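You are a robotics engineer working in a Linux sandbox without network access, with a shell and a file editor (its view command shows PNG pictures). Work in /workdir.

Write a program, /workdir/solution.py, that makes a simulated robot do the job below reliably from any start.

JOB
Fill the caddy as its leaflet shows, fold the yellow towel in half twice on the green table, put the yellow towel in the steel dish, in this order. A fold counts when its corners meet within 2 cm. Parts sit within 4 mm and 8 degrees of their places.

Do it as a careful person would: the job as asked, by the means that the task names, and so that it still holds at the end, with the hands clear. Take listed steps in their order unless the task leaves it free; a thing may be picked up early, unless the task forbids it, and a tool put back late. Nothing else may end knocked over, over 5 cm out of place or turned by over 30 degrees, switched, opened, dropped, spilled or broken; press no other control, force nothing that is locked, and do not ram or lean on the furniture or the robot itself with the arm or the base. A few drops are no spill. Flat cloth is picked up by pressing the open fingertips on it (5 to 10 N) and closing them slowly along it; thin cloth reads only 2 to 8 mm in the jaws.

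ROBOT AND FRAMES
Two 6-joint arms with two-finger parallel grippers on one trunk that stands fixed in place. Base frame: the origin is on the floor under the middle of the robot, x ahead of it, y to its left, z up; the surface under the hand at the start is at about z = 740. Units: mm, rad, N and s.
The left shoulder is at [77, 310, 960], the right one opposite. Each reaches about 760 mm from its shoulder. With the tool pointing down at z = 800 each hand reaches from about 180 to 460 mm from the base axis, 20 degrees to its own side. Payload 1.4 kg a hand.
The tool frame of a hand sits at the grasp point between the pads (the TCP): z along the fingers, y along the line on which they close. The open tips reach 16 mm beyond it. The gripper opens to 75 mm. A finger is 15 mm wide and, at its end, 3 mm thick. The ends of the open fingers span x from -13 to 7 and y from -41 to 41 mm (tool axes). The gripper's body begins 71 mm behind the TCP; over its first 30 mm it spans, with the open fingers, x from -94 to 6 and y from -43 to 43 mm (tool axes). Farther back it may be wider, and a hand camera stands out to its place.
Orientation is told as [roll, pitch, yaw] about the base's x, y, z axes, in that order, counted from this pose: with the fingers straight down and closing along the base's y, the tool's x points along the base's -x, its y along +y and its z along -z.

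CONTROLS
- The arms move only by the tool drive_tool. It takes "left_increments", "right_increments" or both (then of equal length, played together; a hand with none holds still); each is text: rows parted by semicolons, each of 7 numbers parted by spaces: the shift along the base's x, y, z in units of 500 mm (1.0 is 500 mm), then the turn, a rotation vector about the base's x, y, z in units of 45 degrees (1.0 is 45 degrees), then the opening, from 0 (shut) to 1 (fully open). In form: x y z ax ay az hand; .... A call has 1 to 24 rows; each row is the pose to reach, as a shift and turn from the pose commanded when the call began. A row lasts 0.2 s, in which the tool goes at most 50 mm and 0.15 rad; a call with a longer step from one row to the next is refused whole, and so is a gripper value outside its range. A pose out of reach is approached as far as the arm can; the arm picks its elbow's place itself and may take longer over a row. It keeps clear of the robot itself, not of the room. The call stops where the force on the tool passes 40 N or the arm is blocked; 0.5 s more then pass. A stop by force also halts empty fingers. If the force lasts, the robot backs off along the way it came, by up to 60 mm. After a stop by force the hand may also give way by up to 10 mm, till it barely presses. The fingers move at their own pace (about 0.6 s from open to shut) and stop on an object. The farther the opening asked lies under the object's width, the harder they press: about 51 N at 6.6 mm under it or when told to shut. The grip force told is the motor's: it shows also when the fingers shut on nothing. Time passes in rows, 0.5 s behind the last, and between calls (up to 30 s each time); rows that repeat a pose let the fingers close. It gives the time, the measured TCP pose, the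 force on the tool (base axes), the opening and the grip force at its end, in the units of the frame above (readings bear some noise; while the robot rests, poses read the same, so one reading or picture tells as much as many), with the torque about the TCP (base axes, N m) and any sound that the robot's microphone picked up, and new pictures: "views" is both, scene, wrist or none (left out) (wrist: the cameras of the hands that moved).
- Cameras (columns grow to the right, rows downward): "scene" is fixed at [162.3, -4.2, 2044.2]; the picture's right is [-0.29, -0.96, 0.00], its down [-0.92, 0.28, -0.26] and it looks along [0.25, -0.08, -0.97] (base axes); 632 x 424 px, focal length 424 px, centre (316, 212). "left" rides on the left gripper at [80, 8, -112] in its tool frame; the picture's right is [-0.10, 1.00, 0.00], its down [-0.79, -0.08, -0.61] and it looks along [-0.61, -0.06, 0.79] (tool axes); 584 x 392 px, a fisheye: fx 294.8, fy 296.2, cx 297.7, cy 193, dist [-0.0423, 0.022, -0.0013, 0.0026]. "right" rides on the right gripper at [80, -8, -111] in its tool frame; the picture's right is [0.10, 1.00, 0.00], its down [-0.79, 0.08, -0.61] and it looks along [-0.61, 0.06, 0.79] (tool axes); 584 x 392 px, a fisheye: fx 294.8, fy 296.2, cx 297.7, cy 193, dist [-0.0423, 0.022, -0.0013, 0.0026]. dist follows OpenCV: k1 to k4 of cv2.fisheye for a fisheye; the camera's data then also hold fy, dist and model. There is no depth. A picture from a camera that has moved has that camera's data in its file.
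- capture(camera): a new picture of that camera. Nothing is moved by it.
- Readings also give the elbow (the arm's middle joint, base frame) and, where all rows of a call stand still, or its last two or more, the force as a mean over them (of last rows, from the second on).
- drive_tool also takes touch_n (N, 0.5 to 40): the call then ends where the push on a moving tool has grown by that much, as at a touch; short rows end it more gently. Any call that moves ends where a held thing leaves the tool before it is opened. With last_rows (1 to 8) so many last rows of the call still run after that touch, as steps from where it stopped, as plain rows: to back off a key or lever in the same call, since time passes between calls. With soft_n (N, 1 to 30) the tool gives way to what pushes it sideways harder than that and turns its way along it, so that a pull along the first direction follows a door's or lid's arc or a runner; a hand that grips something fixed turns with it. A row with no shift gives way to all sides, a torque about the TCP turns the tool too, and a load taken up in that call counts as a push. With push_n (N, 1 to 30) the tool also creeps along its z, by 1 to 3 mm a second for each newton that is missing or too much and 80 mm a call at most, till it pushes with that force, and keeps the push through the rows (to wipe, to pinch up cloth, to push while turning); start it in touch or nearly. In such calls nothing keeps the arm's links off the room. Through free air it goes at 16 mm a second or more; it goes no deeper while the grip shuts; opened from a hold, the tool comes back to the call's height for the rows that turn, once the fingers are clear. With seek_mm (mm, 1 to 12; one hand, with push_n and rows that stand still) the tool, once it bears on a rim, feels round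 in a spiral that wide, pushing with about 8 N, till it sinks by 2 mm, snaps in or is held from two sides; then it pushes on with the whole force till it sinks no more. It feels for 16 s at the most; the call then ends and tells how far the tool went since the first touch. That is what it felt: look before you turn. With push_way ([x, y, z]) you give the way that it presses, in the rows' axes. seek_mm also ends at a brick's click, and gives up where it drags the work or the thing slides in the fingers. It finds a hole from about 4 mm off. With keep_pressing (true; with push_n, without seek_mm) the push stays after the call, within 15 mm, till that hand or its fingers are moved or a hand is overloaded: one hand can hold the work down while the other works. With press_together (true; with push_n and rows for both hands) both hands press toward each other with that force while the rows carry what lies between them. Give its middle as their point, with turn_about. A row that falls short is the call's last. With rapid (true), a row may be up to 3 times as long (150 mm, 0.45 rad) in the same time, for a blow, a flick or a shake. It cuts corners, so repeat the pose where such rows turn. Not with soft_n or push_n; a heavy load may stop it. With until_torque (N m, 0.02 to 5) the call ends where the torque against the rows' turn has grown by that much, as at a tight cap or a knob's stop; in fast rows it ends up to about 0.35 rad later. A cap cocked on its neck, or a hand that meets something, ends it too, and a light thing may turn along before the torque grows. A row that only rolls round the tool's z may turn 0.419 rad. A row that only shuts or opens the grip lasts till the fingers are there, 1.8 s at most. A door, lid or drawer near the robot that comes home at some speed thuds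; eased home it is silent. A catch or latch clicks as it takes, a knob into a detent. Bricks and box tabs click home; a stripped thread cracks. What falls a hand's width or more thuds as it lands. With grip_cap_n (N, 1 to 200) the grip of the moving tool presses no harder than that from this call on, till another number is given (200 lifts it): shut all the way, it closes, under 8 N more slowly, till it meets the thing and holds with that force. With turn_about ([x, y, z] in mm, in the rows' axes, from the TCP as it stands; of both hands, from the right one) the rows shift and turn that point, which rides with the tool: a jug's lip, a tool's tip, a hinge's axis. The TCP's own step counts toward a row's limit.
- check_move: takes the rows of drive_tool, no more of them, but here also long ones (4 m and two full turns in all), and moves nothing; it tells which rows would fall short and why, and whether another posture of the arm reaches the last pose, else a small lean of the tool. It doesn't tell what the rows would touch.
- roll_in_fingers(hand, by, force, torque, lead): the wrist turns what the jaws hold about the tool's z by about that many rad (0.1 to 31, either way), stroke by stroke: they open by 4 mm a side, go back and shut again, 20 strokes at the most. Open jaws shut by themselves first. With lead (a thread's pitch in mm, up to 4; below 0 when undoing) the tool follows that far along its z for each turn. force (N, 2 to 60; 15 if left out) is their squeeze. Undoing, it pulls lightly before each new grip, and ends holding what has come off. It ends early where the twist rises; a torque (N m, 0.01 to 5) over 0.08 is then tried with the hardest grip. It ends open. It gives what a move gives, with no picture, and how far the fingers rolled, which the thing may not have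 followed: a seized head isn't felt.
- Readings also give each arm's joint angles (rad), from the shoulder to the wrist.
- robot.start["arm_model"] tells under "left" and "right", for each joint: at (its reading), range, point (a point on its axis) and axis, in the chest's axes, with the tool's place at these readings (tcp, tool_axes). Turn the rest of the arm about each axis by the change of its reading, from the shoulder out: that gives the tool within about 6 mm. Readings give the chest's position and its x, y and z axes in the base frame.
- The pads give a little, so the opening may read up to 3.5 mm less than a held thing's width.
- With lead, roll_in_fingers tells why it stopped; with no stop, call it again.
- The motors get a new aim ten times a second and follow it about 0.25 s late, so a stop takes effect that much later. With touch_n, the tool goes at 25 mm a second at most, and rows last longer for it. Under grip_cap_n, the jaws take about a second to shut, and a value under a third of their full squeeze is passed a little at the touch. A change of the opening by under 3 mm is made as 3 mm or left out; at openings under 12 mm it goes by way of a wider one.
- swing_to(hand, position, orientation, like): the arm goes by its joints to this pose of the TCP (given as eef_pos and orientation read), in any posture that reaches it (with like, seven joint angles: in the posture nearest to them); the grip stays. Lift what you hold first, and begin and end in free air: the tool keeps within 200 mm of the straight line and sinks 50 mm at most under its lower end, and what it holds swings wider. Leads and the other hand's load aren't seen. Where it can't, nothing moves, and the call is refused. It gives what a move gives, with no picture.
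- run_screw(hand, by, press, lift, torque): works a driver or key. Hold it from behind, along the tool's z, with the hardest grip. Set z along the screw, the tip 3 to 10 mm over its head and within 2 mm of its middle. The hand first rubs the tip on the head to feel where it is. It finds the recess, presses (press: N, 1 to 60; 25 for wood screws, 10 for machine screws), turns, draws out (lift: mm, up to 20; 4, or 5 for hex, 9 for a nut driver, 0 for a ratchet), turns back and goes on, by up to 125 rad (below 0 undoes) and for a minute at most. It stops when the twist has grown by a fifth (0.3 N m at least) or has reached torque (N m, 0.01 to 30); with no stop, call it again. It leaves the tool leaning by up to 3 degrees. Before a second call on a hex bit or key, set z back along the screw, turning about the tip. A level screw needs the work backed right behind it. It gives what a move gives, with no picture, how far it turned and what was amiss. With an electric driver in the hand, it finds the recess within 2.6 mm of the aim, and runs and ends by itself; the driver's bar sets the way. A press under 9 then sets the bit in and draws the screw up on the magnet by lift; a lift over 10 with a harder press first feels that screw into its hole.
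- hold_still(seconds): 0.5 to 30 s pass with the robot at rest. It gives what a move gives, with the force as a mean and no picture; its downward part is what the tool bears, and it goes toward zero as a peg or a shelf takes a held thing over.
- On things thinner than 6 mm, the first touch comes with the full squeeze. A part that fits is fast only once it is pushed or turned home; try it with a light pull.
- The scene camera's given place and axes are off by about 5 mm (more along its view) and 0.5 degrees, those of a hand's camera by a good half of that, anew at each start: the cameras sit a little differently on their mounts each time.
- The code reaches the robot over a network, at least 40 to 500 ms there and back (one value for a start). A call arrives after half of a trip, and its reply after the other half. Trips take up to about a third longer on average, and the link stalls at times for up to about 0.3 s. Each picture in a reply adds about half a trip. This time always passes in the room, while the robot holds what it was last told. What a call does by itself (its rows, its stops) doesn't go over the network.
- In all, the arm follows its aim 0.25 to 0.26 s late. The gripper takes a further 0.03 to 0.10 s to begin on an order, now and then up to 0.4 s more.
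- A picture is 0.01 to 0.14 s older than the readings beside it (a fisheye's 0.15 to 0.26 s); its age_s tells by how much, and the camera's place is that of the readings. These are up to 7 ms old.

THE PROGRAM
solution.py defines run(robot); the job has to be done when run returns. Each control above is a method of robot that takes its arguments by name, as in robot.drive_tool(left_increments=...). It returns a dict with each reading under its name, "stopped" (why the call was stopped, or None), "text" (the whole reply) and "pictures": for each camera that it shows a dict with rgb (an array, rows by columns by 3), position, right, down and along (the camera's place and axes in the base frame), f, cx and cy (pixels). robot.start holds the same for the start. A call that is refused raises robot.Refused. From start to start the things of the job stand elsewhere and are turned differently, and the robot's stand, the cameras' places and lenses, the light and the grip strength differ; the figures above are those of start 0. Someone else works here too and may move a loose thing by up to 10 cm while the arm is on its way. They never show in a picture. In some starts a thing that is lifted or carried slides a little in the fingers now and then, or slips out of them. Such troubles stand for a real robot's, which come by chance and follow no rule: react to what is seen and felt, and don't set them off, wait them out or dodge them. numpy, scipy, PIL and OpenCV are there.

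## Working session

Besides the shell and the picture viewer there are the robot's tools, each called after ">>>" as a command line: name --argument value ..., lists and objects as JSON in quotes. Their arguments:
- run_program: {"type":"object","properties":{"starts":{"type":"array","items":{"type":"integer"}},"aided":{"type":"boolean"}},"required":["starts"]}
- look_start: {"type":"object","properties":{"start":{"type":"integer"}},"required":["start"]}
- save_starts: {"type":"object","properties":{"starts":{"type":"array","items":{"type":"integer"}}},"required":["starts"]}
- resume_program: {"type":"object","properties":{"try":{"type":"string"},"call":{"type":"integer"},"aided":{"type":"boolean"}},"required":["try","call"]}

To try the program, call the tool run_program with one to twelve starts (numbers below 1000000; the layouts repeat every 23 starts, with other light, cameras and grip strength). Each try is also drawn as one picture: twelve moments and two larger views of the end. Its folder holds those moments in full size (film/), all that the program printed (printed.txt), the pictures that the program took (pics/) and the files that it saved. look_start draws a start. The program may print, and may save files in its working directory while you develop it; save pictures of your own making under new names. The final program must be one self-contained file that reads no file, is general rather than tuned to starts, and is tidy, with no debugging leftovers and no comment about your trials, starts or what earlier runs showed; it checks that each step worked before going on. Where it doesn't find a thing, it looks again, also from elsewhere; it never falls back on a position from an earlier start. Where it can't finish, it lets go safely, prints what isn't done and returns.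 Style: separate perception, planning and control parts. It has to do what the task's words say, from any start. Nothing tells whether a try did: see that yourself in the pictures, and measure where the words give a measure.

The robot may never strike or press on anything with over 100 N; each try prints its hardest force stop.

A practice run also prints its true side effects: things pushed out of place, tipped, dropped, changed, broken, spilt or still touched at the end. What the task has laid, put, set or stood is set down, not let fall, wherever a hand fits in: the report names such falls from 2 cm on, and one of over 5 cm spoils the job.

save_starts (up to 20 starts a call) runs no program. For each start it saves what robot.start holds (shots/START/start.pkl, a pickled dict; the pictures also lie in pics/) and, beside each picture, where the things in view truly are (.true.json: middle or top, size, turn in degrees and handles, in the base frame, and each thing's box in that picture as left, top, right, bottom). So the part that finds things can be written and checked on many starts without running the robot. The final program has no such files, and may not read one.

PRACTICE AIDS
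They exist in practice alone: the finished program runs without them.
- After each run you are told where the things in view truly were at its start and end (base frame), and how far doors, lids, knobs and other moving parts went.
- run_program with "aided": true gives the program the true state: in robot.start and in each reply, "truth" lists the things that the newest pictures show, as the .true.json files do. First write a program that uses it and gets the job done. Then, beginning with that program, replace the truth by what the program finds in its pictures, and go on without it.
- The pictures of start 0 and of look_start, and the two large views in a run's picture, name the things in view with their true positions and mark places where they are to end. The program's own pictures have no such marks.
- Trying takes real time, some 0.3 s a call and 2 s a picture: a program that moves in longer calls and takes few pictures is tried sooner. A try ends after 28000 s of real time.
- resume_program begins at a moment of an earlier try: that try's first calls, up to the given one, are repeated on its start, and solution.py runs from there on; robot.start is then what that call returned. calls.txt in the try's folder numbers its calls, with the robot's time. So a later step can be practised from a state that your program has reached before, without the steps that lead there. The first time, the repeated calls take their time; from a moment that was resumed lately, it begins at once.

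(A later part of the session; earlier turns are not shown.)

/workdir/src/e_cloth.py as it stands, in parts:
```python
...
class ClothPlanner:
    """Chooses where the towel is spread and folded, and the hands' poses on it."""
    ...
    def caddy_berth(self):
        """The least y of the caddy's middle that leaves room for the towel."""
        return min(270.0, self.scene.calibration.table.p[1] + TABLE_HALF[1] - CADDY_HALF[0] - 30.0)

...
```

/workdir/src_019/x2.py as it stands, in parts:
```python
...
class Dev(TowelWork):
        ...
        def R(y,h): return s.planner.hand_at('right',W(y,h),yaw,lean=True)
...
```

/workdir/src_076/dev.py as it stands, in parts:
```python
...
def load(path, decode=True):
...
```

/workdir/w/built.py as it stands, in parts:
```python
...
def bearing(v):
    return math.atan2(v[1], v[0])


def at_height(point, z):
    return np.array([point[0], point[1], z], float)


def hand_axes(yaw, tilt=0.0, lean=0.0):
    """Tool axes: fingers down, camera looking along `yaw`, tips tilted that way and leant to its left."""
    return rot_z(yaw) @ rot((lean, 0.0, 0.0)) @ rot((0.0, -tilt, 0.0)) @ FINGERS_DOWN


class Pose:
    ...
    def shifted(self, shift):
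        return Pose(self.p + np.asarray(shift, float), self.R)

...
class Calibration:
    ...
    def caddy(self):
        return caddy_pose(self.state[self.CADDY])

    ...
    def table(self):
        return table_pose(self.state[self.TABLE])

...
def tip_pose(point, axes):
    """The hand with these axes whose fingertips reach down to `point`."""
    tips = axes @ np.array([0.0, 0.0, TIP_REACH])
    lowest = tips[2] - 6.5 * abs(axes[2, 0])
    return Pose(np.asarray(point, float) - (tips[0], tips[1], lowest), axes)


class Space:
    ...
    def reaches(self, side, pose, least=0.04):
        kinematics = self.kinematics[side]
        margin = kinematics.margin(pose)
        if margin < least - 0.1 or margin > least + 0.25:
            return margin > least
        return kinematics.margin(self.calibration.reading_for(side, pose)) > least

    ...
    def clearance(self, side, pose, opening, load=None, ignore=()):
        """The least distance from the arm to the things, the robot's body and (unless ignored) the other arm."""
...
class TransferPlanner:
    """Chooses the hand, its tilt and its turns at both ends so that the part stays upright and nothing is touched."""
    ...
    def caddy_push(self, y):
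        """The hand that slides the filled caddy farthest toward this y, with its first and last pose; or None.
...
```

```bash
cd /workdir; cat src/g_moves.py; cat src/e_space.py; cat src/x1.py; cat src/dev.py
```

```text
from f_rig import *  # build: drop

# Hand poses (x, y, z, yaw, tilt) from which the cameras together see all of the table that the arms reach.
STATIONS = {"left": [(280, 230, 960, -0.15, -0.05), (400, 130, 1000, -0.35, 0.15), (450, 170, 1010, -0.15, 0.45),
                     (460, 400, 1010, 0.1, 0.35), (330, 450, 970, 0.3, 0.05)],
            "right": [(280, -570, 970, -0.6, 0.05), (400, -520, 1010, -0.3, 0.3), (460, -300, 1010, 0.0, 0.45),
                      (410, -130, 1000, 0.2, 0.2), (260, -110, 960, 0.6, 0.0)]}
STATION_SHIFTS = ((0.0, 0.0, 0.0), (-25.0, 45.0, 25.0), (-10.0, -45.0, -15.0))


class Load:
    """A part in a hand, at `grip` in the tool frame."""

    def __init__(self, name, grip):
        self.name, self.shape, self.grip = name, SHAPES[name], grip

    def balls(self):
        balls = self.shape.balls()
        return np.column_stack([self.grip.to_world(balls[:, :3]), balls[:, 3]])

    def solid(self, hand):
        return Solid(self.shape, hand @ self.grip)


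class Operator:
    """Planned moves and looks, shared by the steps of the job."""

    def __init__(self, robot):
        self.rig = Rig(robot)
        self.calibration = self.rig.calibration
        self.scene = Scene(self.calibration)
        self.space = Space(self.scene)
        self.loads = {side: None for side in SIDES}
        self.surveys = 0

    def note_arms(self):
        for side in SIDES:
            self.space.note_arm(side, self.rig.hand(side), self.rig.arms[side].opening)

    def go(self, side, goal, opening=None, ignore=(), lift=0.0, again=True):
        """Take the hand to a true pose through free air, after lifting it straight up by `lift`."""
        self.note_arms()
        width, load = max(self.rig.arms[side].width, opening or 0.0), self.loads[side]
        start = self.rig.hand(side).shifted(lift * UP)
        way = self.space.route(side, start, goal, width, load and load.balls(), ignore)
        if way is None:
            raise Trouble(f"the {side} hand has no free way")
        first = straight(self.rig.hand(side), start, 20.0) + [start] if lift else []
        if not self.rig.move(side, *first, *way, opening=opening, step=49.5, turn=0.148):
            if again and self.rig.reply["stopped"] is None:
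                return self.go(side, goal, opening, ignore, again=False)
            raise Trouble(f"the {side} hand was stopped on its way")
        if goal.p[2] > TABLE_Z + 150.0:
            self.rig.renew_aim(side)
        self.rig.settle({side: goal}, 9.0, 1)
        if np.linalg.norm(self.rig.hand(side).p - goal.p) > 15.0:
            raise Trouble(f"the {side} hand has not arrived")

    def rise(self, side, height):
        """Lift the hand by up to this much, as straight as its reach allows."""
        hand = self.rig.hand(side)
        for rise in np.arange(height, 0.0, -10.0):
            goal = self.space.lifted(side, hand, hand.p[2] + rise)
            if goal is not None and np.linalg.norm((goal.p - hand.p)[:2]) < 0.4 * rise:
                self.rig.move(side, goal, step=20.0)
                return

    def rest_pose(self, side):
        sign = 1.0 if side == "left" else -1.0
        return Pose((260.0, sign * 520.0, 960.0), hand_axes(sign * 0.8, 0.1))

    def park(self, side):
        if np.linalg.norm(self.rig.hand(side).p - self.rest_pose(side).p) > 30.0:
            self.go(side, self.rest_pose(side))

    def look(self, side, expect_caddy=False):
        """A view from the hand, placed exactly; the scene learns from it."""
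        view = self.rig.picture(side)
        held = [load.solid(self.rig.hand(hand)) for hand, load in self.loads.items() if load]
        view.shows_caddy = self.scene.align(view, held)
        if view.shows_caddy is False and expect_caddy:
            view.shows_caddy = self.scene.find_caddy([view], held)
        self.scene.check_parts(view, held)
        return view

    def view(self, side, points, heights, avoid=(), expect_caddy=False):
        """Move the open hand to where its camera shows the points, and look."""
        self.note_arms()
        pose = self.space.viewpoint(side, np.atleast_2d(points), heights, self.rig.hand(side), avoid)
        if pose is None:
            raise Trouble(f"the {side} hand has no place to look from")
        self.go(side, pose, None if self.loads[side] else FULL_OPENING)
        return self.look(side, expect_caddy)

    def survey(self):
        """Look over the whole table with both hands, from other places each time, and find everything anew."""
        views, shift = [], STATION_SHIFTS[self.surveys % len(STATION_SHIFTS)]
        self.surveys += 1
        for side in SIDES if self.scene.things else ():
            self.park(side)
        for stations in zip(*STATIONS.values()):
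            goals = {side: Pose(np.add(station[:3], shift), hand_axes(*station[3:]))
                     for side, station in zip(STATIONS, stations)}
            ways = {side: self.space.sweep(side, self.rig.hand(side), goal) for side, goal in goals.items()}
            self.rig.follow(ways, 49.5, 0.148, rest=2, openings={side: [FULL_OPENING] for side in SIDES})
            views += [self.rig.picture(side) for side in SIDES]
        self.scene.take_in(views, [load.name for load in self.loads.values() if load])
from d_scene import *  # build: drop

# ======================================================================================
# Planning: free space, routes and viewpoints
# ======================================================================================
FULL_OPENING = 75.0
TIP_REACH = 19.0
ROW_STEP, ROW_TURN = 45.0, 0.13


def other(side):
    return SIDES[1 - SIDES.index(side)]


def straight(start, end, step=ROW_STEP, turn=ROW_TURN):
    """Poses along a straight line, at most `step` mm and `turn` rad apart."""
    twist = start.twist_to(end)
    count = max(1, math.ceil(max(np.linalg.norm(twist[:3]) / step, np.linalg.norm(twist[3:]) / turn) - 1e-6))
    return [start.nudged(twist * (k + 1) / count) for k in range(count)]


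@functools.lru_cache(maxsize=None)
def hand_balls(side, opening):
    """The hand as balls (x, y, z, radius) in its tool frame."""
    balls = []
    for sign in (1.0, -1.0):
        for z in (TIP_REACH - 2, 8.0, 0.0, -8.0, -16.0, -24.0, -32.0, -42.0, -54.0):
            thick, far = finger_thickness(z), finger_far_edge(z)
            for share in np.linspace(0.0, 1.0, 2 + int((6.0 - far) / 12)):
                x = 5.0 + share * (far - 4.0)
                balls.append((x, sign * (opening / 2 + 1.0 + thick * (1.0 - 0.6 * share) - 2.0), z, 2.0))
                balls.append((x, sign * (opening / 2 + 2.0), z, 2.0))
    balls += [(x, y, -72.0, 13.0) for x in np.linspace(-88, -5, 6) for y in np.linspace(-38, 38, 6)]
    balls += [(-44.0, 0.0, z, 33.0) for z in (-105.0, -135.0, -165.0)]
    across = 8.0 if side == "left" else -8.0
    balls += [(x, across, -122.0, 7.0) for x in np.linspace(-5, 65, 6)] + [(88.0, across, -121.0, 22.0)]
    return np.array(balls)


def tip_pose(point, axes):
    """The hand with these axes whose fingertips reach down to `point`."""
    tips = axes @ np.array([0.0, 0.0, TIP_REACH])
    lowest = tips[2] - 6.5 * abs(axes[2, 0])
    return Pose(np.asarray(point, float) - (tips[0], tips[1], lowest), axes)


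class Space:
    """What the arms must keep clear of, and ways for them that do."""

    def __init__(self, scene):
        self.scene, self.calibration = scene, scene.calibration
        self.kinematics = {side: errors.kinematics for side, errors in self.calibration.errors.items()}
        post = Shape((0, 0), (68, 0, "black"), (68, 300, "black"), (0, 300, "black"))
        self.body = [PLATE, Block.box(Pose((-60.0, 0.0, 1300.0), np.eye(3)), (60.0, 60.0, 600.0))]
        self.body += [Solid.standing(post, self.kinematics[side].base) for side in SIDES]
        self.arms = {}

    def reaches(self, side, pose, least=0.04):
        kinematics = self.kinematics[side]
        margin = kinematics.margin(pose)
        if margin < least - 0.1 or margin > least + 0.25:
            return margin > least
        return kinematics.margin(self.calibration.reading_for(side, pose)) > least

    def balls(self, side, pose, opening, load=None):
        """The hand, what it holds (balls in the tool frame), the wrist and the forearm as balls."""
        hand = hand_balls(side, round(opening))
        hand = hand if load is None else np.vstack([hand, load])
        kinematics = self.kinematics[side]
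        joints = kinematics.chain(kinematics.inverse(pose)[0])[1]
        links = [joints[3] + share * (joints[2] - joints[3]) for share in np.linspace(0.0, 0.8, 5)]
        links += [joints[4], (joints[3] + joints[4]) / 2]
        return np.vstack([np.column_stack([pose.to_world(hand[:, :3]), hand[:, 3]]),
                          np.column_stack([links, np.full(len(links), 38.0)])])

    def note_arm(self, side, pose, opening):
        self.arms[side] = self.balls(side, pose, opening)

    @staticmethod
    def gap(first, second):
        """The least distance between two arms' balls, less the berth that the robot itself gives their links."""
        radii = [balls[:, 3] + 14.0 * (balls[:, 3] > 30.0) for balls in (first, second)]
        return float(np.min(distance.cdist(first[:, :3], second[:, :3]) - radii[0][:, None] - radii[1]))

    def clearance(self, side, pose, opening, load=None, ignore=()):
        """The least distance from the arm to the things, the robot's body and (unless ignored) the other arm."""
        balls = self.balls(side, pose, opening, load)
        gaps = [min(thing.gap(balls) for thing in self.body)]
        if gaps[0] < 35.0:
            as_read = self.balls(side, self.calibration.reading_for(side, pose), opening)
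            gaps.append(min(thing.gap(as_read) for thing in self.body) - 6.0)
        gaps += [thing.gap(balls) for name, thing in self.scene.things.items() if name not in ignore]
        bulky = balls[balls[:, 3] > 5.0]
        gaps.append(np.min(bulky[:, 2] - bulky[:, 3]) - TABLE_Z)
        if other(side) in self.arms and "arm" not in ignore:
            gaps.append(self.gap(balls, self.arms[other(side)]) - 10.0)
        return float(min(gaps))

    def lifted(self, side, pose, z):
        """The pose at another height, drawn back toward the shoulder as far as reach demands."""
        back = -heading(self.kinematics[side].azimuth(pose.p))
        for retreat in np.arange(0.0, 200.0, 12.0):
            trial = Pose(at_height(pose.p + retreat * back, z), pose.R)
            if self.reaches(side, trial, 0.07):
                return trial
        return None

    def sweep(self, side, start, end):
        """Poses on the way that the joints take from one pose to another, with the height kept even."""
        kinematics = self.kinematics[side]
        first, last = kinematics.inverse(start)[0], kinematics.inverse(end)[0]
        count = max(len(straight(start, end)), math.ceil(np.abs(last - first)[0] * 550 / ROW_STEP),
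                    math.ceil(np.abs(last - first)[3:].max() / ROW_TURN * 0.8))
        poses = []
        for share in np.arange(1, count) / count:
            pose = kinematics.forward(first + share * (last - first))
            level = Pose(at_height(pose.p, start.p[2] + share * (end.p[2] - start.p[2])), pose.R)
            poses.append(level if kinematics.margin(level) > 0.16 else pose)
        return poses + [end]

    def route(self, side, start, goal, opening, load=None, ignore=(), margin=18.0):
        """True poses that lead from start to goal, as low as the things between them allow; None if none do."""
        ends = [self.clearance(side, pose, opening, load, ignore) for pose in (start, goal)]
        best = (-np.inf, None)
        low, high = sorted((start.p[2], goal.p[2]))
        for z in [None] + [z for z in np.arange(low + 30.0, max(high, 1000.0) + 31.0, 35.0)]:
            first, last = (pose if z is None or pose.p[2] >= z else self.lifted(side, pose, z)
                           for pose in (start, goal))
            if first is None or last is None:
                continue
            way = (straight(start, first) if first is not start else []) + self.sweep(side, first, last)
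            way += straight(last, goal) if last is not goal else []
            slack = np.inf
            for before, after in zip([start] + way, way):
                for pose in (before.toward(after, 0.5), after):
                    need = min(margin, *(end - 1.0 + 0.15 * np.linalg.norm((pose.p - place.p)[:2])
                                         for end, place in zip(ends, (start, goal))))
                    slack = min(slack, self.clearance(side, pose, opening, load, ignore) - need)
                if slack < best[0]:
                    break
            if slack > best[0] and all(self.reaches(side, pose, 0.0) for pose in way):
                best = (slack, way)
            if best[0] >= 0.0:
                break
        return best[1] if best[0] > -0.5 * margin else None

    def viewpoint(self, side, points, heights, near=None, avoid=(), turns=(0.0, 0.5, -0.5, 1.1, -1.1, 1.6, -1.6)):
        """The hand pose whose camera shows most of the points, seen steeply; None if there is none."""
        mount, kinematics = self.calibration.mounts[side], self.kinematics[side]
        middle = points.mean(axis=0)
        azimuth = kinematics.azimuth(middle)
        trials = []
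        for turn, tilt, height, aim in itertools.product(turns, (-0.15, 0.0, 0.2, 0.4, 0.6, 0.8), heights,
                                                         (0.15, 0.3, 0.45)):
            axes = rot_z(azimuth) @ rot((0.0, -tilt, 0.0)) @ rot_z(turn) @ FINGERS_DOWN
            sight = axes @ np.array([-math.sin(aim), 0.0, math.cos(aim)])
            eye = middle + sight * height / sight[2]
            pose = Pose(eye - axes @ mount.p, axes)
            if sight[2] > -0.4 or kinematics.margin(pose) < 0.05 or np.linalg.norm((pose.p - kinematics.base)[:2]) < 200.0:
                continue
            local = (points - eye) @ axes
            ahead, across = np.arctan2(-local[:, 0], local[:, 2]), np.arctan2(local[:, 1], local[:, 2])
            shown = (ahead > 0.05) & (ahead < 0.52) & (np.abs(across) < 0.8)
            steep = (eye - points)[:, 2] / np.linalg.norm(eye - points, axis=1)
            score = np.mean(shown * steep) - 0.02 * abs(turn) - 0.05 * abs(aim - 0.3)
            score -= 0.0 if near is None else 1e-4 * np.linalg.norm(pose.p - near.p)
            score -= sum(0.5 for seen in avoid if np.linalg.norm(seen - eye) < 70.0)
            trials.append((score, pose))
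        for score, pose in sorted(trials, key=lambda trial: -trial[0]):
            if self.reaches(side, pose, 0.12) and self.clearance(side, pose, FULL_OPENING) > 25.0:
                return pose
        return None
"""dev-only: aided experiment helpers (2)"""
from h_caddy import *
import dev, pickle, time, os, types
np.set_printoptions(precision=1,suppress=True,linewidth=170)
def ticket(path='/workdir/w/ticket'):
    k=0
    while True:
        try: os.close(os.open(f'{path}_{k}',os.O_CREAT|os.O_EXCL)); return k
        except FileExistsError: k+=1
def fresh(robot,run,call):
    """an Operator for a resumed try without a pickled state"""
    L=dev.load(f'/workdir/runs/{run}/log.pkl'); robot=dev.Recorder(robot); robot.n=call
    op=Operator(types.SimpleNamespace(start=L[0][3])); rig=op.rig; rig.robot=robot
    for n,name,kw,r in L[1:call+1]:
        if name!='drive_tool': continue
        rig.take(r)
        for s in SIDES:
            if f'{s}_increments' in kw:
                row=np.array(kw[f'{s}_increments'].split(';')[-1].split(),float); a=rig.arms[s]
                a.aim=a.read if (r['stopped'] or 'out of reach' in r['text']) else a.aim.nudged(np.r_[row[:3]*500,row[3:6]*math.pi/4]); a.opening=row[6]*75
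    for l in L[:call+1]:
        for t in l[3].get('truth',[]) or []: robot.truth[t['name']]=dict(t,call=l[0])
    return op
def save(op,tag,*more):
    r=op.rig.robot; op.rig.robot=None; pickle.dump((op,r.n,r.truth,*more),open(f'state_{tag}.pkl','wb')); op.rig.robot=r; note('saved',tag)
def resume(robot,path):
    op,n,truth,*more=pickle.load(open(path,'rb')); r=op.rig.robot=dev.Recorder(robot); r.truth.update({**truth,**r.truth}); r.n=n; return (op,*more)
def tow(op,tag=''):
    r=op.rig.robot; t=r.truth['yellow towel']; c=np.array(t['own_corners'])
    note(tag,'corners',c.astype(int).tolist(),'open',t['lies_open'],'top',t['top_z'],'' if t['call']==r.n else 'OLD',{k:v for k,v in t.items() if k not in('name','centre','corners','top_z','own_corners','lies_open','box','call')} or ''); return c
def reach(op,side,p,yaw=None,tilt=0.0,rise=0,lean=False):
    az=op.space.kinematics[side].azimuth(p); yaw=az if yaw is None else yaw
    for t in np.arange(tilt,1.3,0.05):
        R=rot(-t*heading(az+math.pi/2))@hand_axes(yaw) if lean else hand_axes(yaw,t*np.sign(math.cos(yaw-az)))
        P=tip_pose(p,R)
        if op.space.reaches(side,P) and op.space.reaches(side,P.shifted((0,0,rise))): return P
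def pinch(op,poses,opening=40,force=6,rows=6,lift=25,shot=()):
    rig=op.rig
    for k,P in poses.items(): op.go(k,P.shifted((0,0,45)),opening,ignore=('towel',))
    rig.follow({k:[P.shifted((0,0,8))] for k,P in poses.items()},step=25); rig.settle({k:P.shifted((0,0,8)) for k,P in poses.items()},1.0,2)
    up={k:rig.arms[k].aim for k in poses}; f0={k:rig.arms[k].force for k in poses}
    rig.nudge({k:np.array([0,0,-8,0,0,0])+rig.arms[k].give(P,-force*UP,P.to_world((0,0,16))) for k,P in poses.items()},step=10,rest=2)
    for k,P in poses.items(): note(k,'press dev',P.twist_to(rig.hand(k))[:3],'f',rig.arms[k].force-f0[k],'tilt',round(math.degrees(math.acos(min(1,-P.R[2,2])))))
    for k in shot: rig.picture(k)
    if not rig.grip({k:0 for k in poses},rows): note('cut',rig.reply['stopped'][:70]); rig.grip({k:0 for k in poses},2)
    rig.drive({k:straight(rig.arms[k].aim,up[k].shifted((0,0,lift-8)),12,.1)+[up[k].shifted((0,0,lift-8))] for k in poses})
    for k in poses: note(k,'width',rig.arms[k].width)
    for k in shot: rig.picture(k)
    return {k:rig.arms[k].width>1.0 for k in poses}
def release(op,sides,opening=40,lift=60):
    op.rig.grip({k:opening for k in sides},3); op.rig.follow({k:[op.space.lifted(k,op.rig.hand(k),op.rig.hand(k).p[2]+lift)] for k in sides},step=25)
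"""Development-only helpers (recording)."""
import pickle, cv2, numpy as np, time
class Recorder:
    def __init__(self, robot):
        self._r = robot; self.Refused = robot.Refused; self.start = robot.start; self.n = 0
        self.f = open('log.pkl', 'wb'); self._save('start', {}, robot.start); self.last = robot.start; self.truth = {}
        self._truth(robot.start); REC[0] = self
    def _truth(self, r):
        t = r.get('truth')
        if t:
            for th in (t['things'] if isinstance(t, dict) else t):
                self.truth[th['name']] = dict(th, call=self.n)
    def _save(self, name, kw, r):
        r = dict(r); r['pictures'] = {c: dict(p, rgb=cv2.imencode('.png', p['rgb'])[1]) for c, p in r.get('pictures', {}).items()}
        pickle.dump((self.n, name, kw, r), self.f); self.f.flush()
    def __getattr__(self, name):
        fn = getattr(self._r, name)
        def call(**kw):
            self.n += 1
            r = fn(**kw); self._save(name, kw, r); self._truth(r); self.last = r
            return r
        return call
def load(path, decode=True):
    out = []
    with open(path, 'rb') as f:
        while True:
            try: n, name, kw, r = pickle.load(f)
            except (EOFError, pickle.UnpicklingError): break
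            if decode:
                for p in r['pictures'].values(): p['rgb'] = cv2.imdecode(p['rgb'], 1)
            out.append((n, name, kw, r))
    return out
REC=[None]
def note(*a):
    np.set_printoptions(precision=1,suppress=True,linewidth=170)
    with open('dbg.txt','a') as f: print(REC[0].n if REC[0] else '',*[round(float(x),2) if isinstance(x,(float,np.floating)) else x for x in a],file=f)
```

```bash
cd /workdir; sed -n 1,163p src/f_rig.py | grep -n "def \|class " ; grep -n "def caddy_berth" -A22 src/e_cloth.py; grep -n "def entry" -A60 src/e_cloth.py; cat src/x0.py | head -60
```

```text
10:class Trouble(Exception):
14:class Arm:
17:    def __init__(self, side, start):
25:    def take(self, reply):
26:        def reading(name):
35:    def give(self, pose, force, point):
43:class Rig:
46:    def __init__(self, robot):
56:    def hand(self, side):
60:    def drive(self, paths, openings=None, **options):
89:    def renew_aim(self, side):
105:    def take(self, reply):
110:    def follow(self, ways, step=45.0, turn=0.13, rest=1, openings=None, **options):
123:    def move(self, side, *way, opening=None, **options):
126:    def play(self, side, poses, openings=None):
131:    def nudge(self, twists, step=20.0, rest=1, **options):
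137:    def settle(self, goals, tolerance=0.6, rounds=3):
146:    def grip(self, openings, rows=4, **options):
152:    def picture(self, side):
236:    def caddy_berth(self):
237-        """The least y of the caddy's middle that leaves room for the towel."""
238-        return min(270.0, self.scene.calibration.table.p[1] + TABLE_HALF[1] - CADDY_HALF[0] - 30.0)
239-
240-    def front(self):
241-        """The place before the robot, between the caddy and the dish, at which the towel is spread."""
242-        calibration, dish = self.scene.calibration, self.scene.things["dish"].pose
243-        dish_edge = dish.p[1] + np.abs(dish.R[1, :2]) @ DISH_HALF[:2]
244-        y = max(min(-50.0, calibration.caddy.p[1] - CADDY_HALF[0] - 200.0), dish_edge + 220.0)
245-        return np.array([max(350.0, calibration.table.p[0] - TABLE_HALF[0] + 110.0), y, CLOTH_Z])
246-
247-    def room(self, points, *but):
248-        """The distance of each point on the table from its edges and from the things on it."""
249-        gaps = [thing.distance(points + 5.0 * UP) for name, thing in self.scene.things.items()
250-                if name not in ("towel", *but) and name not in self.scene.seated]
251-        return np.min(gaps if "table" in but else [*gaps, self.scene.calibration.inside_table(points)], axis=0)
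252-
253-    def room_for(self, cloth, *but):
254-        return self.room(polyline([corner.point for corner in cloth.corners() * 2][:5], 40.0), *but).min()
255-
256-    def hand_at(self, side, point, yaw, tilt=0.0, rise=0.0, lean=False, most=0.85, cant=0.0):
257-        """The hand with its fingertips at the point, tilted as much more as it takes to reach there and `rise` higher.
258-
594:    def entry(self, folded, track):
595-        """The spine's stops over the rim, as (frame, lean); they swerve so that the trailing stack comes to lie straight."""
596-        gate, start, choices = self.gate(), tail_of(folded), []
597-        before = [tail.to_world((SLIDE_ARM, 0.0, 0.0)) for tail in (start, *track)]
598-        for swerve in np.arange(-45.0, 46.0, 7.5):
599-            places = [(ahead, swerve * (1.0 - ahead / ENTRY[-1][0]) ** 0.7, height) for ahead, height, _ in ENTRY]
600-            path = polyline(np.vstack([before, gate.to_world(np.multiply(places, (1.0, 1.0, 0.0)))]), 10.0)
601-            pivot = trail(path, before[0] - SLIDE_PIVOT * start.R[:, 0], SLIDE_PIVOT)[-1]
602-            choices.append((abs(gate.to_local(pivot)[1]) + 0.1 * abs(swerve), places))
603-        return [(gate @ Pose(place, np.eye(3)), stop[2]) for place, stop in zip(min(choices)[1], ENTRY)]
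604-
605-    def slide_by(self, pinch, folded, track):
606-        """The slide by this pinch along the track and into the dish, as far as the right hand can follow it."""
607-        grip, way = pinch.yaw - bearing(folded.frame.R[:, 1]), []
608-        stops = [(tail @ Pose((SLIDE_ARM, 0.0, SLIDE_HEIGHT), np.eye(3)), 0.0) for tail in track]
609-        for stop, back in stops + self.entry(folded, track):
610-            cant = pinch.cant - np.sign(pinch.cant) * back
611-            pose = first_found(self.hand_at("right", stop.p, bearing(stop.R[:, 0]) + grip, lean=lean, most=most, cant=cant)
612-                               for lean, most in ((False, 0.3), (True, 0.7), (False, 0.6)))
613-            if not self.free("right", pose, 12.0, "dish"):
614-                count = min(len(way), len(track))
615-                return Slide(pinch, way[:count], with_tail(track[count - 1]) if count else folded, False)
616-            way.append(pose)
617-        return Slide(pinch, way, with_tail(self.gate() @ Pose((DISH_HALF[1] - TWICE_FOLDED[1] / 2, 0.0, 0.0), np.eye(3))), True)
618-
619-    def spine_pinch(self, folded, sense, toes):
620-        """The least oblique pinch of the spine's middle that the right hand can make nearly upright; or None."""
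621-        for toe in toes:
622-            pinch = Pinch("right", folded.corner(1, 1), "ahead", BY_SPINE, sense, 0.0, toe)
623-            pose = self.pinch_hand(pinch)
624-            if pose and tilt_of(pose) < 0.35 and self.sighting("right", pose, pinch.opening):
625-                return pinch
626-        return None
627-
628-    def stowing(self, folded, holds=2):
629-        """The first of at most so many slides that take the twice folded towel into the dish; or None."""
630-        pinches = [self.spine_pinch(folded, 1.0, np.arange(0.0, -0.66, -0.05)), self.spine_pinch(folded, -1.0, [0.0])]
631-        pinches = list(filter(None, pinches))
632-        for track in self.tracks(folded) if pinches else ():
633-            slide = max((self.slide_by(pinch, folded, track) for pinch in pinches), key=lambda slide: len(slide.way))
634-            ends = (Rectangle(slide.result.frame.shifted((play, 0.0, 0.0)), TWICE_FOLDED) for play in (18.0, 0.0))
635-            if slide.complete or holds > 1 and len(slide.way) > 3 and all(self.stowing(end, holds - 1) for end in ends):
636-                return slide
637-        return None
"""dev-only: aided experiment helpers"""
from g_moves import *
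import dev, pickle, time
np.set_printoptions(precision=1,suppress=True,linewidth=170)
def log(*a):
    with open('dbg.txt','a') as f: print(*a,file=f)
class X(Operator):
    def __init__(s,robot):
        s.robot=dev.Recorder(robot); super().__init__(s.robot); s.cal=s.calibration; s.T=s.robot.truth; s.K=s.rig.kinematics
    def save(s,tag):
        r=s.robot; s.robot=s.rig.robot=None; pickle.dump((s,r.n),open(f'state_{tag}.pkl','wb')); s.robot=s.rig.robot=r; log('saved',tag,'call',r.n)
    @staticmethod
    def resume(robot,path):
        s,n=pickle.load(open(path,'rb')); s.robot=s.rig.robot=dev.Recorder(robot); s.robot.truth.update({**s.T,**s.robot.truth}); s.T=s.robot.truth; s.robot.n=n; return s
    def tow(s,tag=''):
        t=s.T['yellow towel']; c=np.array(t['own_corners']); log(s.robot.n,tag,'corners',c.astype(int).tolist(),'open',t['lies_open'],'top',t['top_z'],'' if t['call']==s.robot.n else 'OLD'); return c
    def reach(s,side,p,yaw=None,tilt=0.0,rise=0,lean=True):
        """tips at p; tilt radial (lean ok) or about closing axis"""
        az=s.K[side].azimuth(p); yaw=az if yaw is None else yaw
        for t in np.arange(tilt,1.3,0.05):
            R=rot(-t*heading(az+math.pi/2))@hand_axes(yaw) if lean else hand_axes(yaw,t*np.sign(math.cos(yaw-az)))
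            P=tip_pose(p,R)
            if s.space.reaches(side,P) and s.space.reaches(side,P.shifted((0,0,rise))): return P
    def go(s,side,goal,opening=None,**o):
        try: super().go(side,goal,opening,**o)
        except Trouble as e:
            log('TROUBLE',e,s.robot.n,goal.p,[l[:200] for l in s.rig.reply['text'].split('\n') if 'reach' in l or 'stopped' in l])
            if 'free way' in str(e): s.rig.move(side,*s.space.sweep(side,s.rig.hand(side),goal),opening=opening)
    def both(s,ways,**o):
        ok=s.rig.follow(ways,**o)
        if not ok: log('SHORT',s.robot.n,[l[:200] for l in s.rig.reply['text'].split('\n') if 'reach' in l or 'stopped' in l])
        return ok
    def calibrate(s,sides=SIDES):
        cad=s.T['wooden caddy']; c=np.array(cad['centre']); s.cal.set_caddy([c[0],c[1],math.radians(cad['yaw'])])
        s.cal.set_table([*s.T['green table']['top'][:2],0]); s.tab=np.array(s.T['green table']['top'])
        s.space.obstacles['leaflet']=Block.box(Pose(s.tab+[250,300,133],np.eye(3)),(110,260,133))
        s.space.obstacles['dish']=Block.box(Pose(s.tab+[-165,-385,15],np.eye(3)),(108,143,15))
        s.space.obstacles['caddy']=Block.box(Pose(at_height(c,785),rot_z(math.radians(cad['yaw']))),(110,56,48))
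        for side in SIDES: s.look(side)
        for side in sides:
            s.park(other(side)); eyes=[]
            for h in (300,220): eyes.append(s.view(side,at_height(c,764),(h,),avoid=eyes).camera.pose.p)
        s.park('left')
    def top(s,M,tag,C=()):
        c=np.array(s.T['yellow towel']['own_corners'])
        im=np.nan_to_num(M.rgb).clip(0,255).astype(np.uint8)[::-1,::-1,::-1].copy(); px=lambda q:(int(M.grid.shape[1]-1-M.grid.cells(q)[1]),int(M.grid.shape[0]-1-M.grid.cells(q)[0]))
        for i,q in enumerate(c): cv2.putText(im,str(i),(px(q)[0]-4,px(q)[1]+4),0,.4,(0,0,255),1)
        for q in C[:5]: cv2.putText(im,'%.1f'%q.flaw,(px(q.point-30*q.inward)[0]-10,px(q.point-30*q.inward)[1]+4),0,.4,(255,255,255),1)
        o=px(M.middle); o=np.clip(o,150,M.grid.shape[0]-150); cv2.imwrite(f'top_{s.robot.n:03d}_{tag}.png',im[o[1]-150:o[1]+150,o[0]-150:o[0]+150]); pickle.dump((M.grid,M.rgb,M.quality,M.bare,c),open(f'map_{s.robot.n:03d}.pkl','wb'))
    def survey(s,tag,side='right',size=150,heights=(300,360,420),cell=2.0):
        mid=at_height(s.T['yellow towel']['centre'],743); M=TowelMap(mid,225*cell,cell); pts=mid+np.array([(a,b,0) for a in (-size,0,size) for b in (-size,0,size)])
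        for k in range(4):
            M.add(s.view(side,pts,heights,avoid=M.eyes)); pts=M.doubtful(0.12)
            if len(pts)<3: break
            pts=pts[::3]; pts=pts+(pts-M.middle)/np.linalg.norm(pts-M.middle,axis=1)[:,None]*25
        c=s.tow(tag); C=M.corners(); log(' views',k+1,'area',M.area,'found',[(q.point[:2].round().tolist(),round(q.flaw,1),round(float(np.linalg.norm(c-q.point,axis=1).min()))) for q in C[:5]])
        s.top(M,tag,C); return M,c
    def near(s,M,c):
        q=min(M.corners(),key=lambda q:np.linalg.norm(q.point-c))
        if np.linalg.norm(q.point-c)>30: log('corner not found',c); d=unit(at_height(M.middle-c,0)); return Corner(at_height(c,743),rot_z(-.785)@d,rot_z(.785)@d,9,0)
```

```bash
cd /workdir; cat > w/t30.py <<'EOF'
import sys,time; sys.path.insert(0,'src')
from x2 import *
import glob
op,n,truth=pickle.load(open('runs/076_start78/state_caddy.pkl','rb'))[:3]
P=TransferPlanner(op.space); space=op.space; caddy=op.calibration.caddy
y=ClothPlanner(op.space).caddy_berth(); print(caddy.p,bearing(caddy.R[:,0]),y, op.calibration.table.p)
need = y - caddy.p[1]
way = caddy.R[:, 0] * np.sign(caddy.R[1, 0] * need)
face = at_height(caddy.p - way * CADDY_HALF[0], TABLE_Z + 11.0); print(face,way)
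for side,(sign,tilt),off in itertools.product(SIDES, ((-1, 0.0), (-1, -0.15), (1, 0.6), (1, 0.75)), (0.0, 12.0,24.)):
    touch = tip_pose(face - 7.0 * way + (off, 0.0, 0.0), hand_axes(bearing(sign * way), tilt))
    first = touch.shifted(-12.0 * way)
    room = [round(space.clearance(side, pose, FULL_OPENING, ignore=("caddy", "towel", "arm")),1) for pose in (touch, first.shifted(50.0 * UP), first)]
    print(side,sign,tilt,off,room,[space.reaches(side, first.shifted(rise * UP), 0.1) for rise in (0.0, 50.0)])
print(P.caddy_push(y))
EOF
python w/t30.py; grep -n "push\|pull" runs/076_start7*/dbg.txt | head -30
```

```text
[239.2 175.6 764. ] -1.7083378813731713 270.0 [ 455.3 -157.8  740. ]
[224.2  66.7 751. ] [ 0.1  1.  -0. ]
left -1 0.0 0.0 [-7.5, 2.9, -9.2] [True, True]
left -1 0.0 12.0 [4.5, 10.5, 2.8] [True, True]
left -1 0.0 24.0 [5.6, 17.6, 14.8] [True, True]
left -1 -0.15 0.0 [-9.2, -2.4, -10.9] [True, True]
left -1 -0.15 12.0 [2.8, 4.7, 1.1] [True, True]
left -1 -0.15 24.0 [6.1, 13.1, 13.1] [True, True]
left 1 0.6 0.0 [-5.6, -6.8, -6.9] [False, False]
left 1 0.6 12.0 [2.9, 3.1, 1.6] [False, False]
left 1 0.6 24.0 [6.1, 11.3, 11.3] [False, False]
left 1 0.75 0.0 [-6.1, -7.8, -7.2] [False, False]
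left 1 0.75 12.0 [2.5, -1.8, 1.1] [False, False]
left 1 0.75 24.0 [8.4, 10.2, 12.7] [False, False]
right -1 0.0 0.0 [-15.6, -7.0, -16.9] [False, False]
right -1 0.0 12.0 [-3.2, 2.0, -4.5] [False, False]
right -1 0.0 24.0 [5.6, 10.9, 7.8] [False, False]
right -1 -0.15 0.0 [-16.7, -7.8, -18.1] [False, False]
right -1 -0.15 12.0 [-4.4, -1.4, -5.7] [False, False]
right -1 -0.15 24.0 [6.1, 7.5, 6.7] [False, False]
right 1 0.6 0.0 [-15.1, -11.9, -16.4] [True, True]
right 1 0.6 12.0 [-6.5, -4.1, -6.3] [True, True]
right 1 0.6 24.0 [2.9, 2.4, 1.6] [True, True]
right 1 0.75 0.0 [-16.4, -12.4, -16.8] [True, True]
right 1 0.75 12.0 [-6.2, -4.8, -7.5] [True, True]
right 1 0.75 24.0 [4.1, 1.6, 2.8] [True, True]
None
runs/076_start70/dbg.txt:121:174 push left [334.6  54.2 770. ] [308.4 140.  770. ] None [-0.   0.1  0. ]
runs/076_start70/dbg.txt:122:182 pushed [310.1 256.  762.2] [307.6 253.5  -1.5]
runs/076_start72/dbg.txt:1:26 pull [33.3  0.   0. ] 19.2 [ 0.1  0.3 -0.1]
runs/076_start72/dbg.txt:2:31 pulled [259.4 107.3   4.7]
runs/076_start72/dbg.txt:3:36 pull [15.4  0.   0. ] 19.2 [0.5 0.3 1.6]
runs/076_start72/dbg.txt:4:41 pulled [265.7 107.9   4.7]
runs/076_start72/dbg.txt:5:46 pull [10.1  0.   0. ] 19.2 [-0.6  0.1 -0.1]
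runs/076_start72/dbg.txt:6:51 pulled [270.1 106.9   4.6]
runs/076_start72/dbg.txt:113:188 push left [260.6 -21.6 770. ] [269.7  91.5 770. ] None [-0. -0.  0.]
runs/076_start72/dbg.txt:114:197 pushed [273.  205.4 762.4] [274.9 202.7  -1.6]
runs/076_start73/dbg.txt:105:160 push left [273.6  56.  770. ] [272.1 153.  770. ] None [ 0.  -0.1  0. ]
runs/076_start73/dbg.txt:106:168 pushed [274.6 272.3 764.9] [277.4 269.1  -1.6]
runs/076_start74/dbg.txt:23:269 push right [370.6 -69.6 770.4] [366.5 128.9 770.4] True [ 0. -0.  0.]
runs/076_start74/dbg.txt:24:278 pushed [369.4 255.4 762.7] [365.5 251.1  -1.6]
runs/076_start75/dbg.txt:1:26 pull [13.8  0.   0. ] 19.2 [-0.7  0.3  1.3]
runs/076_start75/dbg.txt:2:31 pulled [270.7 222.2   4.6]
runs/076_start75/dbg.txt:111:169 push left [255.8  92.9 770. ] [271.4 153.  770. ] None [0. 0. 0.]
runs/076_start75/dbg.txt:112:177 pushed [271.9 271.  762.4] [272.6 266.8  -1.6]
runs/076_start76/dbg.txt:117:167 push left [304.6 -97.1 770. ] [304.8 139.1 770. ] None [-0. -0.  0.]
runs/076_start76/dbg.txt:118:176 pushed [308.  252.5 762.3] [312.  248.4  -1.6]
runs/076_start77/dbg.txt:1:26 pull [33.7  0.   0. ] 19.0 [ 1.1 -0.2  0.1]
runs/076_start77/dbg.txt:2:31 pulled [272.  229.7   4.6]
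runs/076_start77/dbg.txt:132:183 push left [259.4 101.4 770. ] [273.6 153.  770. ] None [-0. -0.  0.]
runs/076_start77/dbg.txt:133:191 pushed [274.  269.8 762.2] [274.8 267.   -1.6]
runs/076_start78/dbg.txt:1:26 pull [25.5 30.   0. ] 19.1 [-0.2 -0.2  0.3]
runs/076_start78/dbg.txt:2:31 pulled [239.2 177.3   4.6]
runs/076_start79/dbg.txt:110:170 push left [296.5  96.  770. ] [285.4 153.  770. ] None [-0. -0.  0.]
runs/076_start79/dbg.txt:111:178 pushed [286.7 271.3 763.6] [289.1 267.9  -1.6]
```

```bash
cd /workdir; sed -n 1,120p src/a_geom.py; cat w/sub.py; grep -n "CADDY_HALF =\|CADDY_HOLES =" -A2 src/b_calib.py; grep -n "def hand_axes" -A6 src/*.py; grep -n "def tilt_of" -A4 src/*.py; cat src/header.txt
```

```text
import functools
import itertools
import math

import cv2
import numpy as np
from scipy import ndimage, optimize
from scipy.spatial import distance
from scipy.spatial.transform import Rotation

# ======================================================================================
# Geometry
# ======================================================================================
SIDES = ("left", "right")
UP = np.array([0.0, 0.0, 1.0])
FINGERS_DOWN = np.diag([-1.0, 1.0, -1.0])


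def unit(v):
    v = np.asarray(v, float)
    return v / max(np.linalg.norm(v), 1e-12)


def wrap(angle):
    return (angle + math.pi) % (2 * math.pi) - math.pi


def skew(v):
    return np.array([[0.0, -v[2], v[1]], [v[2], 0.0, -v[0]], [-v[1], v[0], 0.0]])


def rot(vector):
    """Rotation matrix of a rotation vector."""
    angle = math.sqrt(vector[0] ** 2 + vector[1] ** 2 + vector[2] ** 2)
    if angle < 1e-12:
        return np.eye(3)
    k = skew(np.asarray(vector, float) / angle)
    return np.eye(3) + math.sin(angle) * k + (1 - math.cos(angle)) * (k @ k)


def rotvec(matrix):
    return cv2.Rodrigues(np.ascontiguousarray(matrix))[0].ravel()


def rot_z(angle):
    return rot((0.0, 0.0, angle))


def heading(angle):
    return np.array([math.cos(angle), math.sin(angle), 0.0])


def bearing(v):
    return math.atan2(v[1], v[0])


def at_height(point, z):
    return np.array([point[0], point[1], z], float)


def hand_axes(yaw, tilt=0.0, lean=0.0):
    """Tool axes: fingers down, camera looking along `yaw`, tips tilted that way and leant to its left."""
    return rot_z(yaw) @ rot((lean, 0.0, 0.0)) @ rot((0.0, -tilt, 0.0)) @ FINGERS_DOWN


class Pose:
    """A rigid placement: position p (mm) and axes R (as columns)."""

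    def __init__(self, p, R):
        self.p = np.array(p, float)
        self.R = np.array(R, float)

    def __matmul__(self, other):
        return Pose(self.p + self.R @ other.p, self.R @ other.R)

    def inverse(self):
        return Pose(-self.R.T @ self.p, self.R.T)

    def to_world(self, points):
        return np.asarray(points, float) @ self.R.T + self.p

    def to_local(self, points):
        return (np.asarray(points, float) - self.p) @ self.R

    def shifted(self, shift):
        return Pose(self.p + np.asarray(shift, float), self.R)

    def nudged(self, twist):
        """Shifted by twist[:3] and turned about its own origin by twist[3:], both in world axes."""
        return Pose(self.p + twist[:3], rot(twist[3:6]) @ self.R)

    def twist_to(self, other):
        return np.concatenate([other.p - self.p, rotvec(other.R @ self.R.T)])

    def toward(self, other, share):
        return self.nudged(self.twist_to(other) * share)


class Kinematics:
    """Forward and inverse kinematics of one arm, built from the robot's own arm model."""

    MOVING = (0, 1, 3, 4, 5, 6)
    SQUARE = np.array([0.0, 0.0, math.pi / 2, math.pi / 2, math.pi / 2, 0.0])

    def __init__(self, model, chest):
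        pick = list(self.MOVING)
        self.limits = np.array(model["range"], float)[pick]
        self.zero = np.array(model["at"], float)[pick]
        self.axes = np.array([unit(a) for a in np.array(model["axis"], float)[pick]])
        self.points = np.array(model["point"], float)[pick] + chest
        self.tool = Pose(np.array(model["tcp"]) + chest,
                         Rotation.from_matrix(np.array(model["tool_axes"]).T).as_matrix())
        self.tool, self.points, self.axes = self.chain(self.SQUARE)
        self.axes = np.round(self.axes)
        self.tool.R = FINGERS_DOWN.copy()
        self.zero = self.SQUARE
        self.base = self.points[0]
        self.upper = (self.points[2] - self.points[1])[[0, 2]]
        self.fore = (self.points[3] - self.points[2])[[0, 2]]
        self.drop = self.points[3][2] - self.points[4][2]
def sub(p,*pairs):
    p='/workdir/src/'+p; s=open(p).read()
    for a,b in zip(pairs[::2],pairs[1::2]):
        assert s.count(a)==1,(p,a,s.count(a)); s=s.replace(a,b)
    open(p,'w').write(s)
218:CADDY_HALF = np.array([110.0, 56.0])
219-CADDY_TOP = TABLE_Z + 24.0
220:CADDY_HOLES = {"bowl": (-66.0, -12.0, 24.25), "brush": (-4.0, 20.0, 16.25), "flask": (44.0, 18.0, 18.75),
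221-               "wax": (-4.0, -30.0, 11.75), "oil": (41.0, -34.0, 12.25), "talc": (87.0, -16.0, 14.55)}
222-
src/a_geom.py:61:def hand_axes(yaw, tilt=0.0, lean=0.0):
src/a_geom.py-62-    """Tool axes: fingers down, camera looking along `yaw`, tips tilted that way and leant to its left."""
src/a_geom.py-63-    return rot_z(yaw) @ rot((lean, 0.0, 0.0)) @ rot((0.0, -tilt, 0.0)) @ FINGERS_DOWN
src/a_geom.py-64-
src/a_geom.py-65-
src/a_geom.py-66-class Pose:
src/a_geom.py-67-    """A rigid placement: position p (mm) and axes R (as columns)."""
src/e_cloth.py:13:def tilt_of(pose):
src/e_cloth.py-14-    """The angle between the pose's z axis and the vertical."""
src/e_cloth.py-15-    return math.acos(min(1.0, abs(pose.R[2, 2])))
src/e_cloth.py-16-
src/e_cloth.py-17-
"""Fills the shaving caddy as its leaflet shows, folds the yellow towel twice and lays it in the steel dish.

The file has four parts: geometry, perception (calibration, things, towel, scene), planning (free space,
transfers, cloth) and control (arms, caddy, towel, job). Lengths are in mm, angles in rad and forces in N.
"""
```

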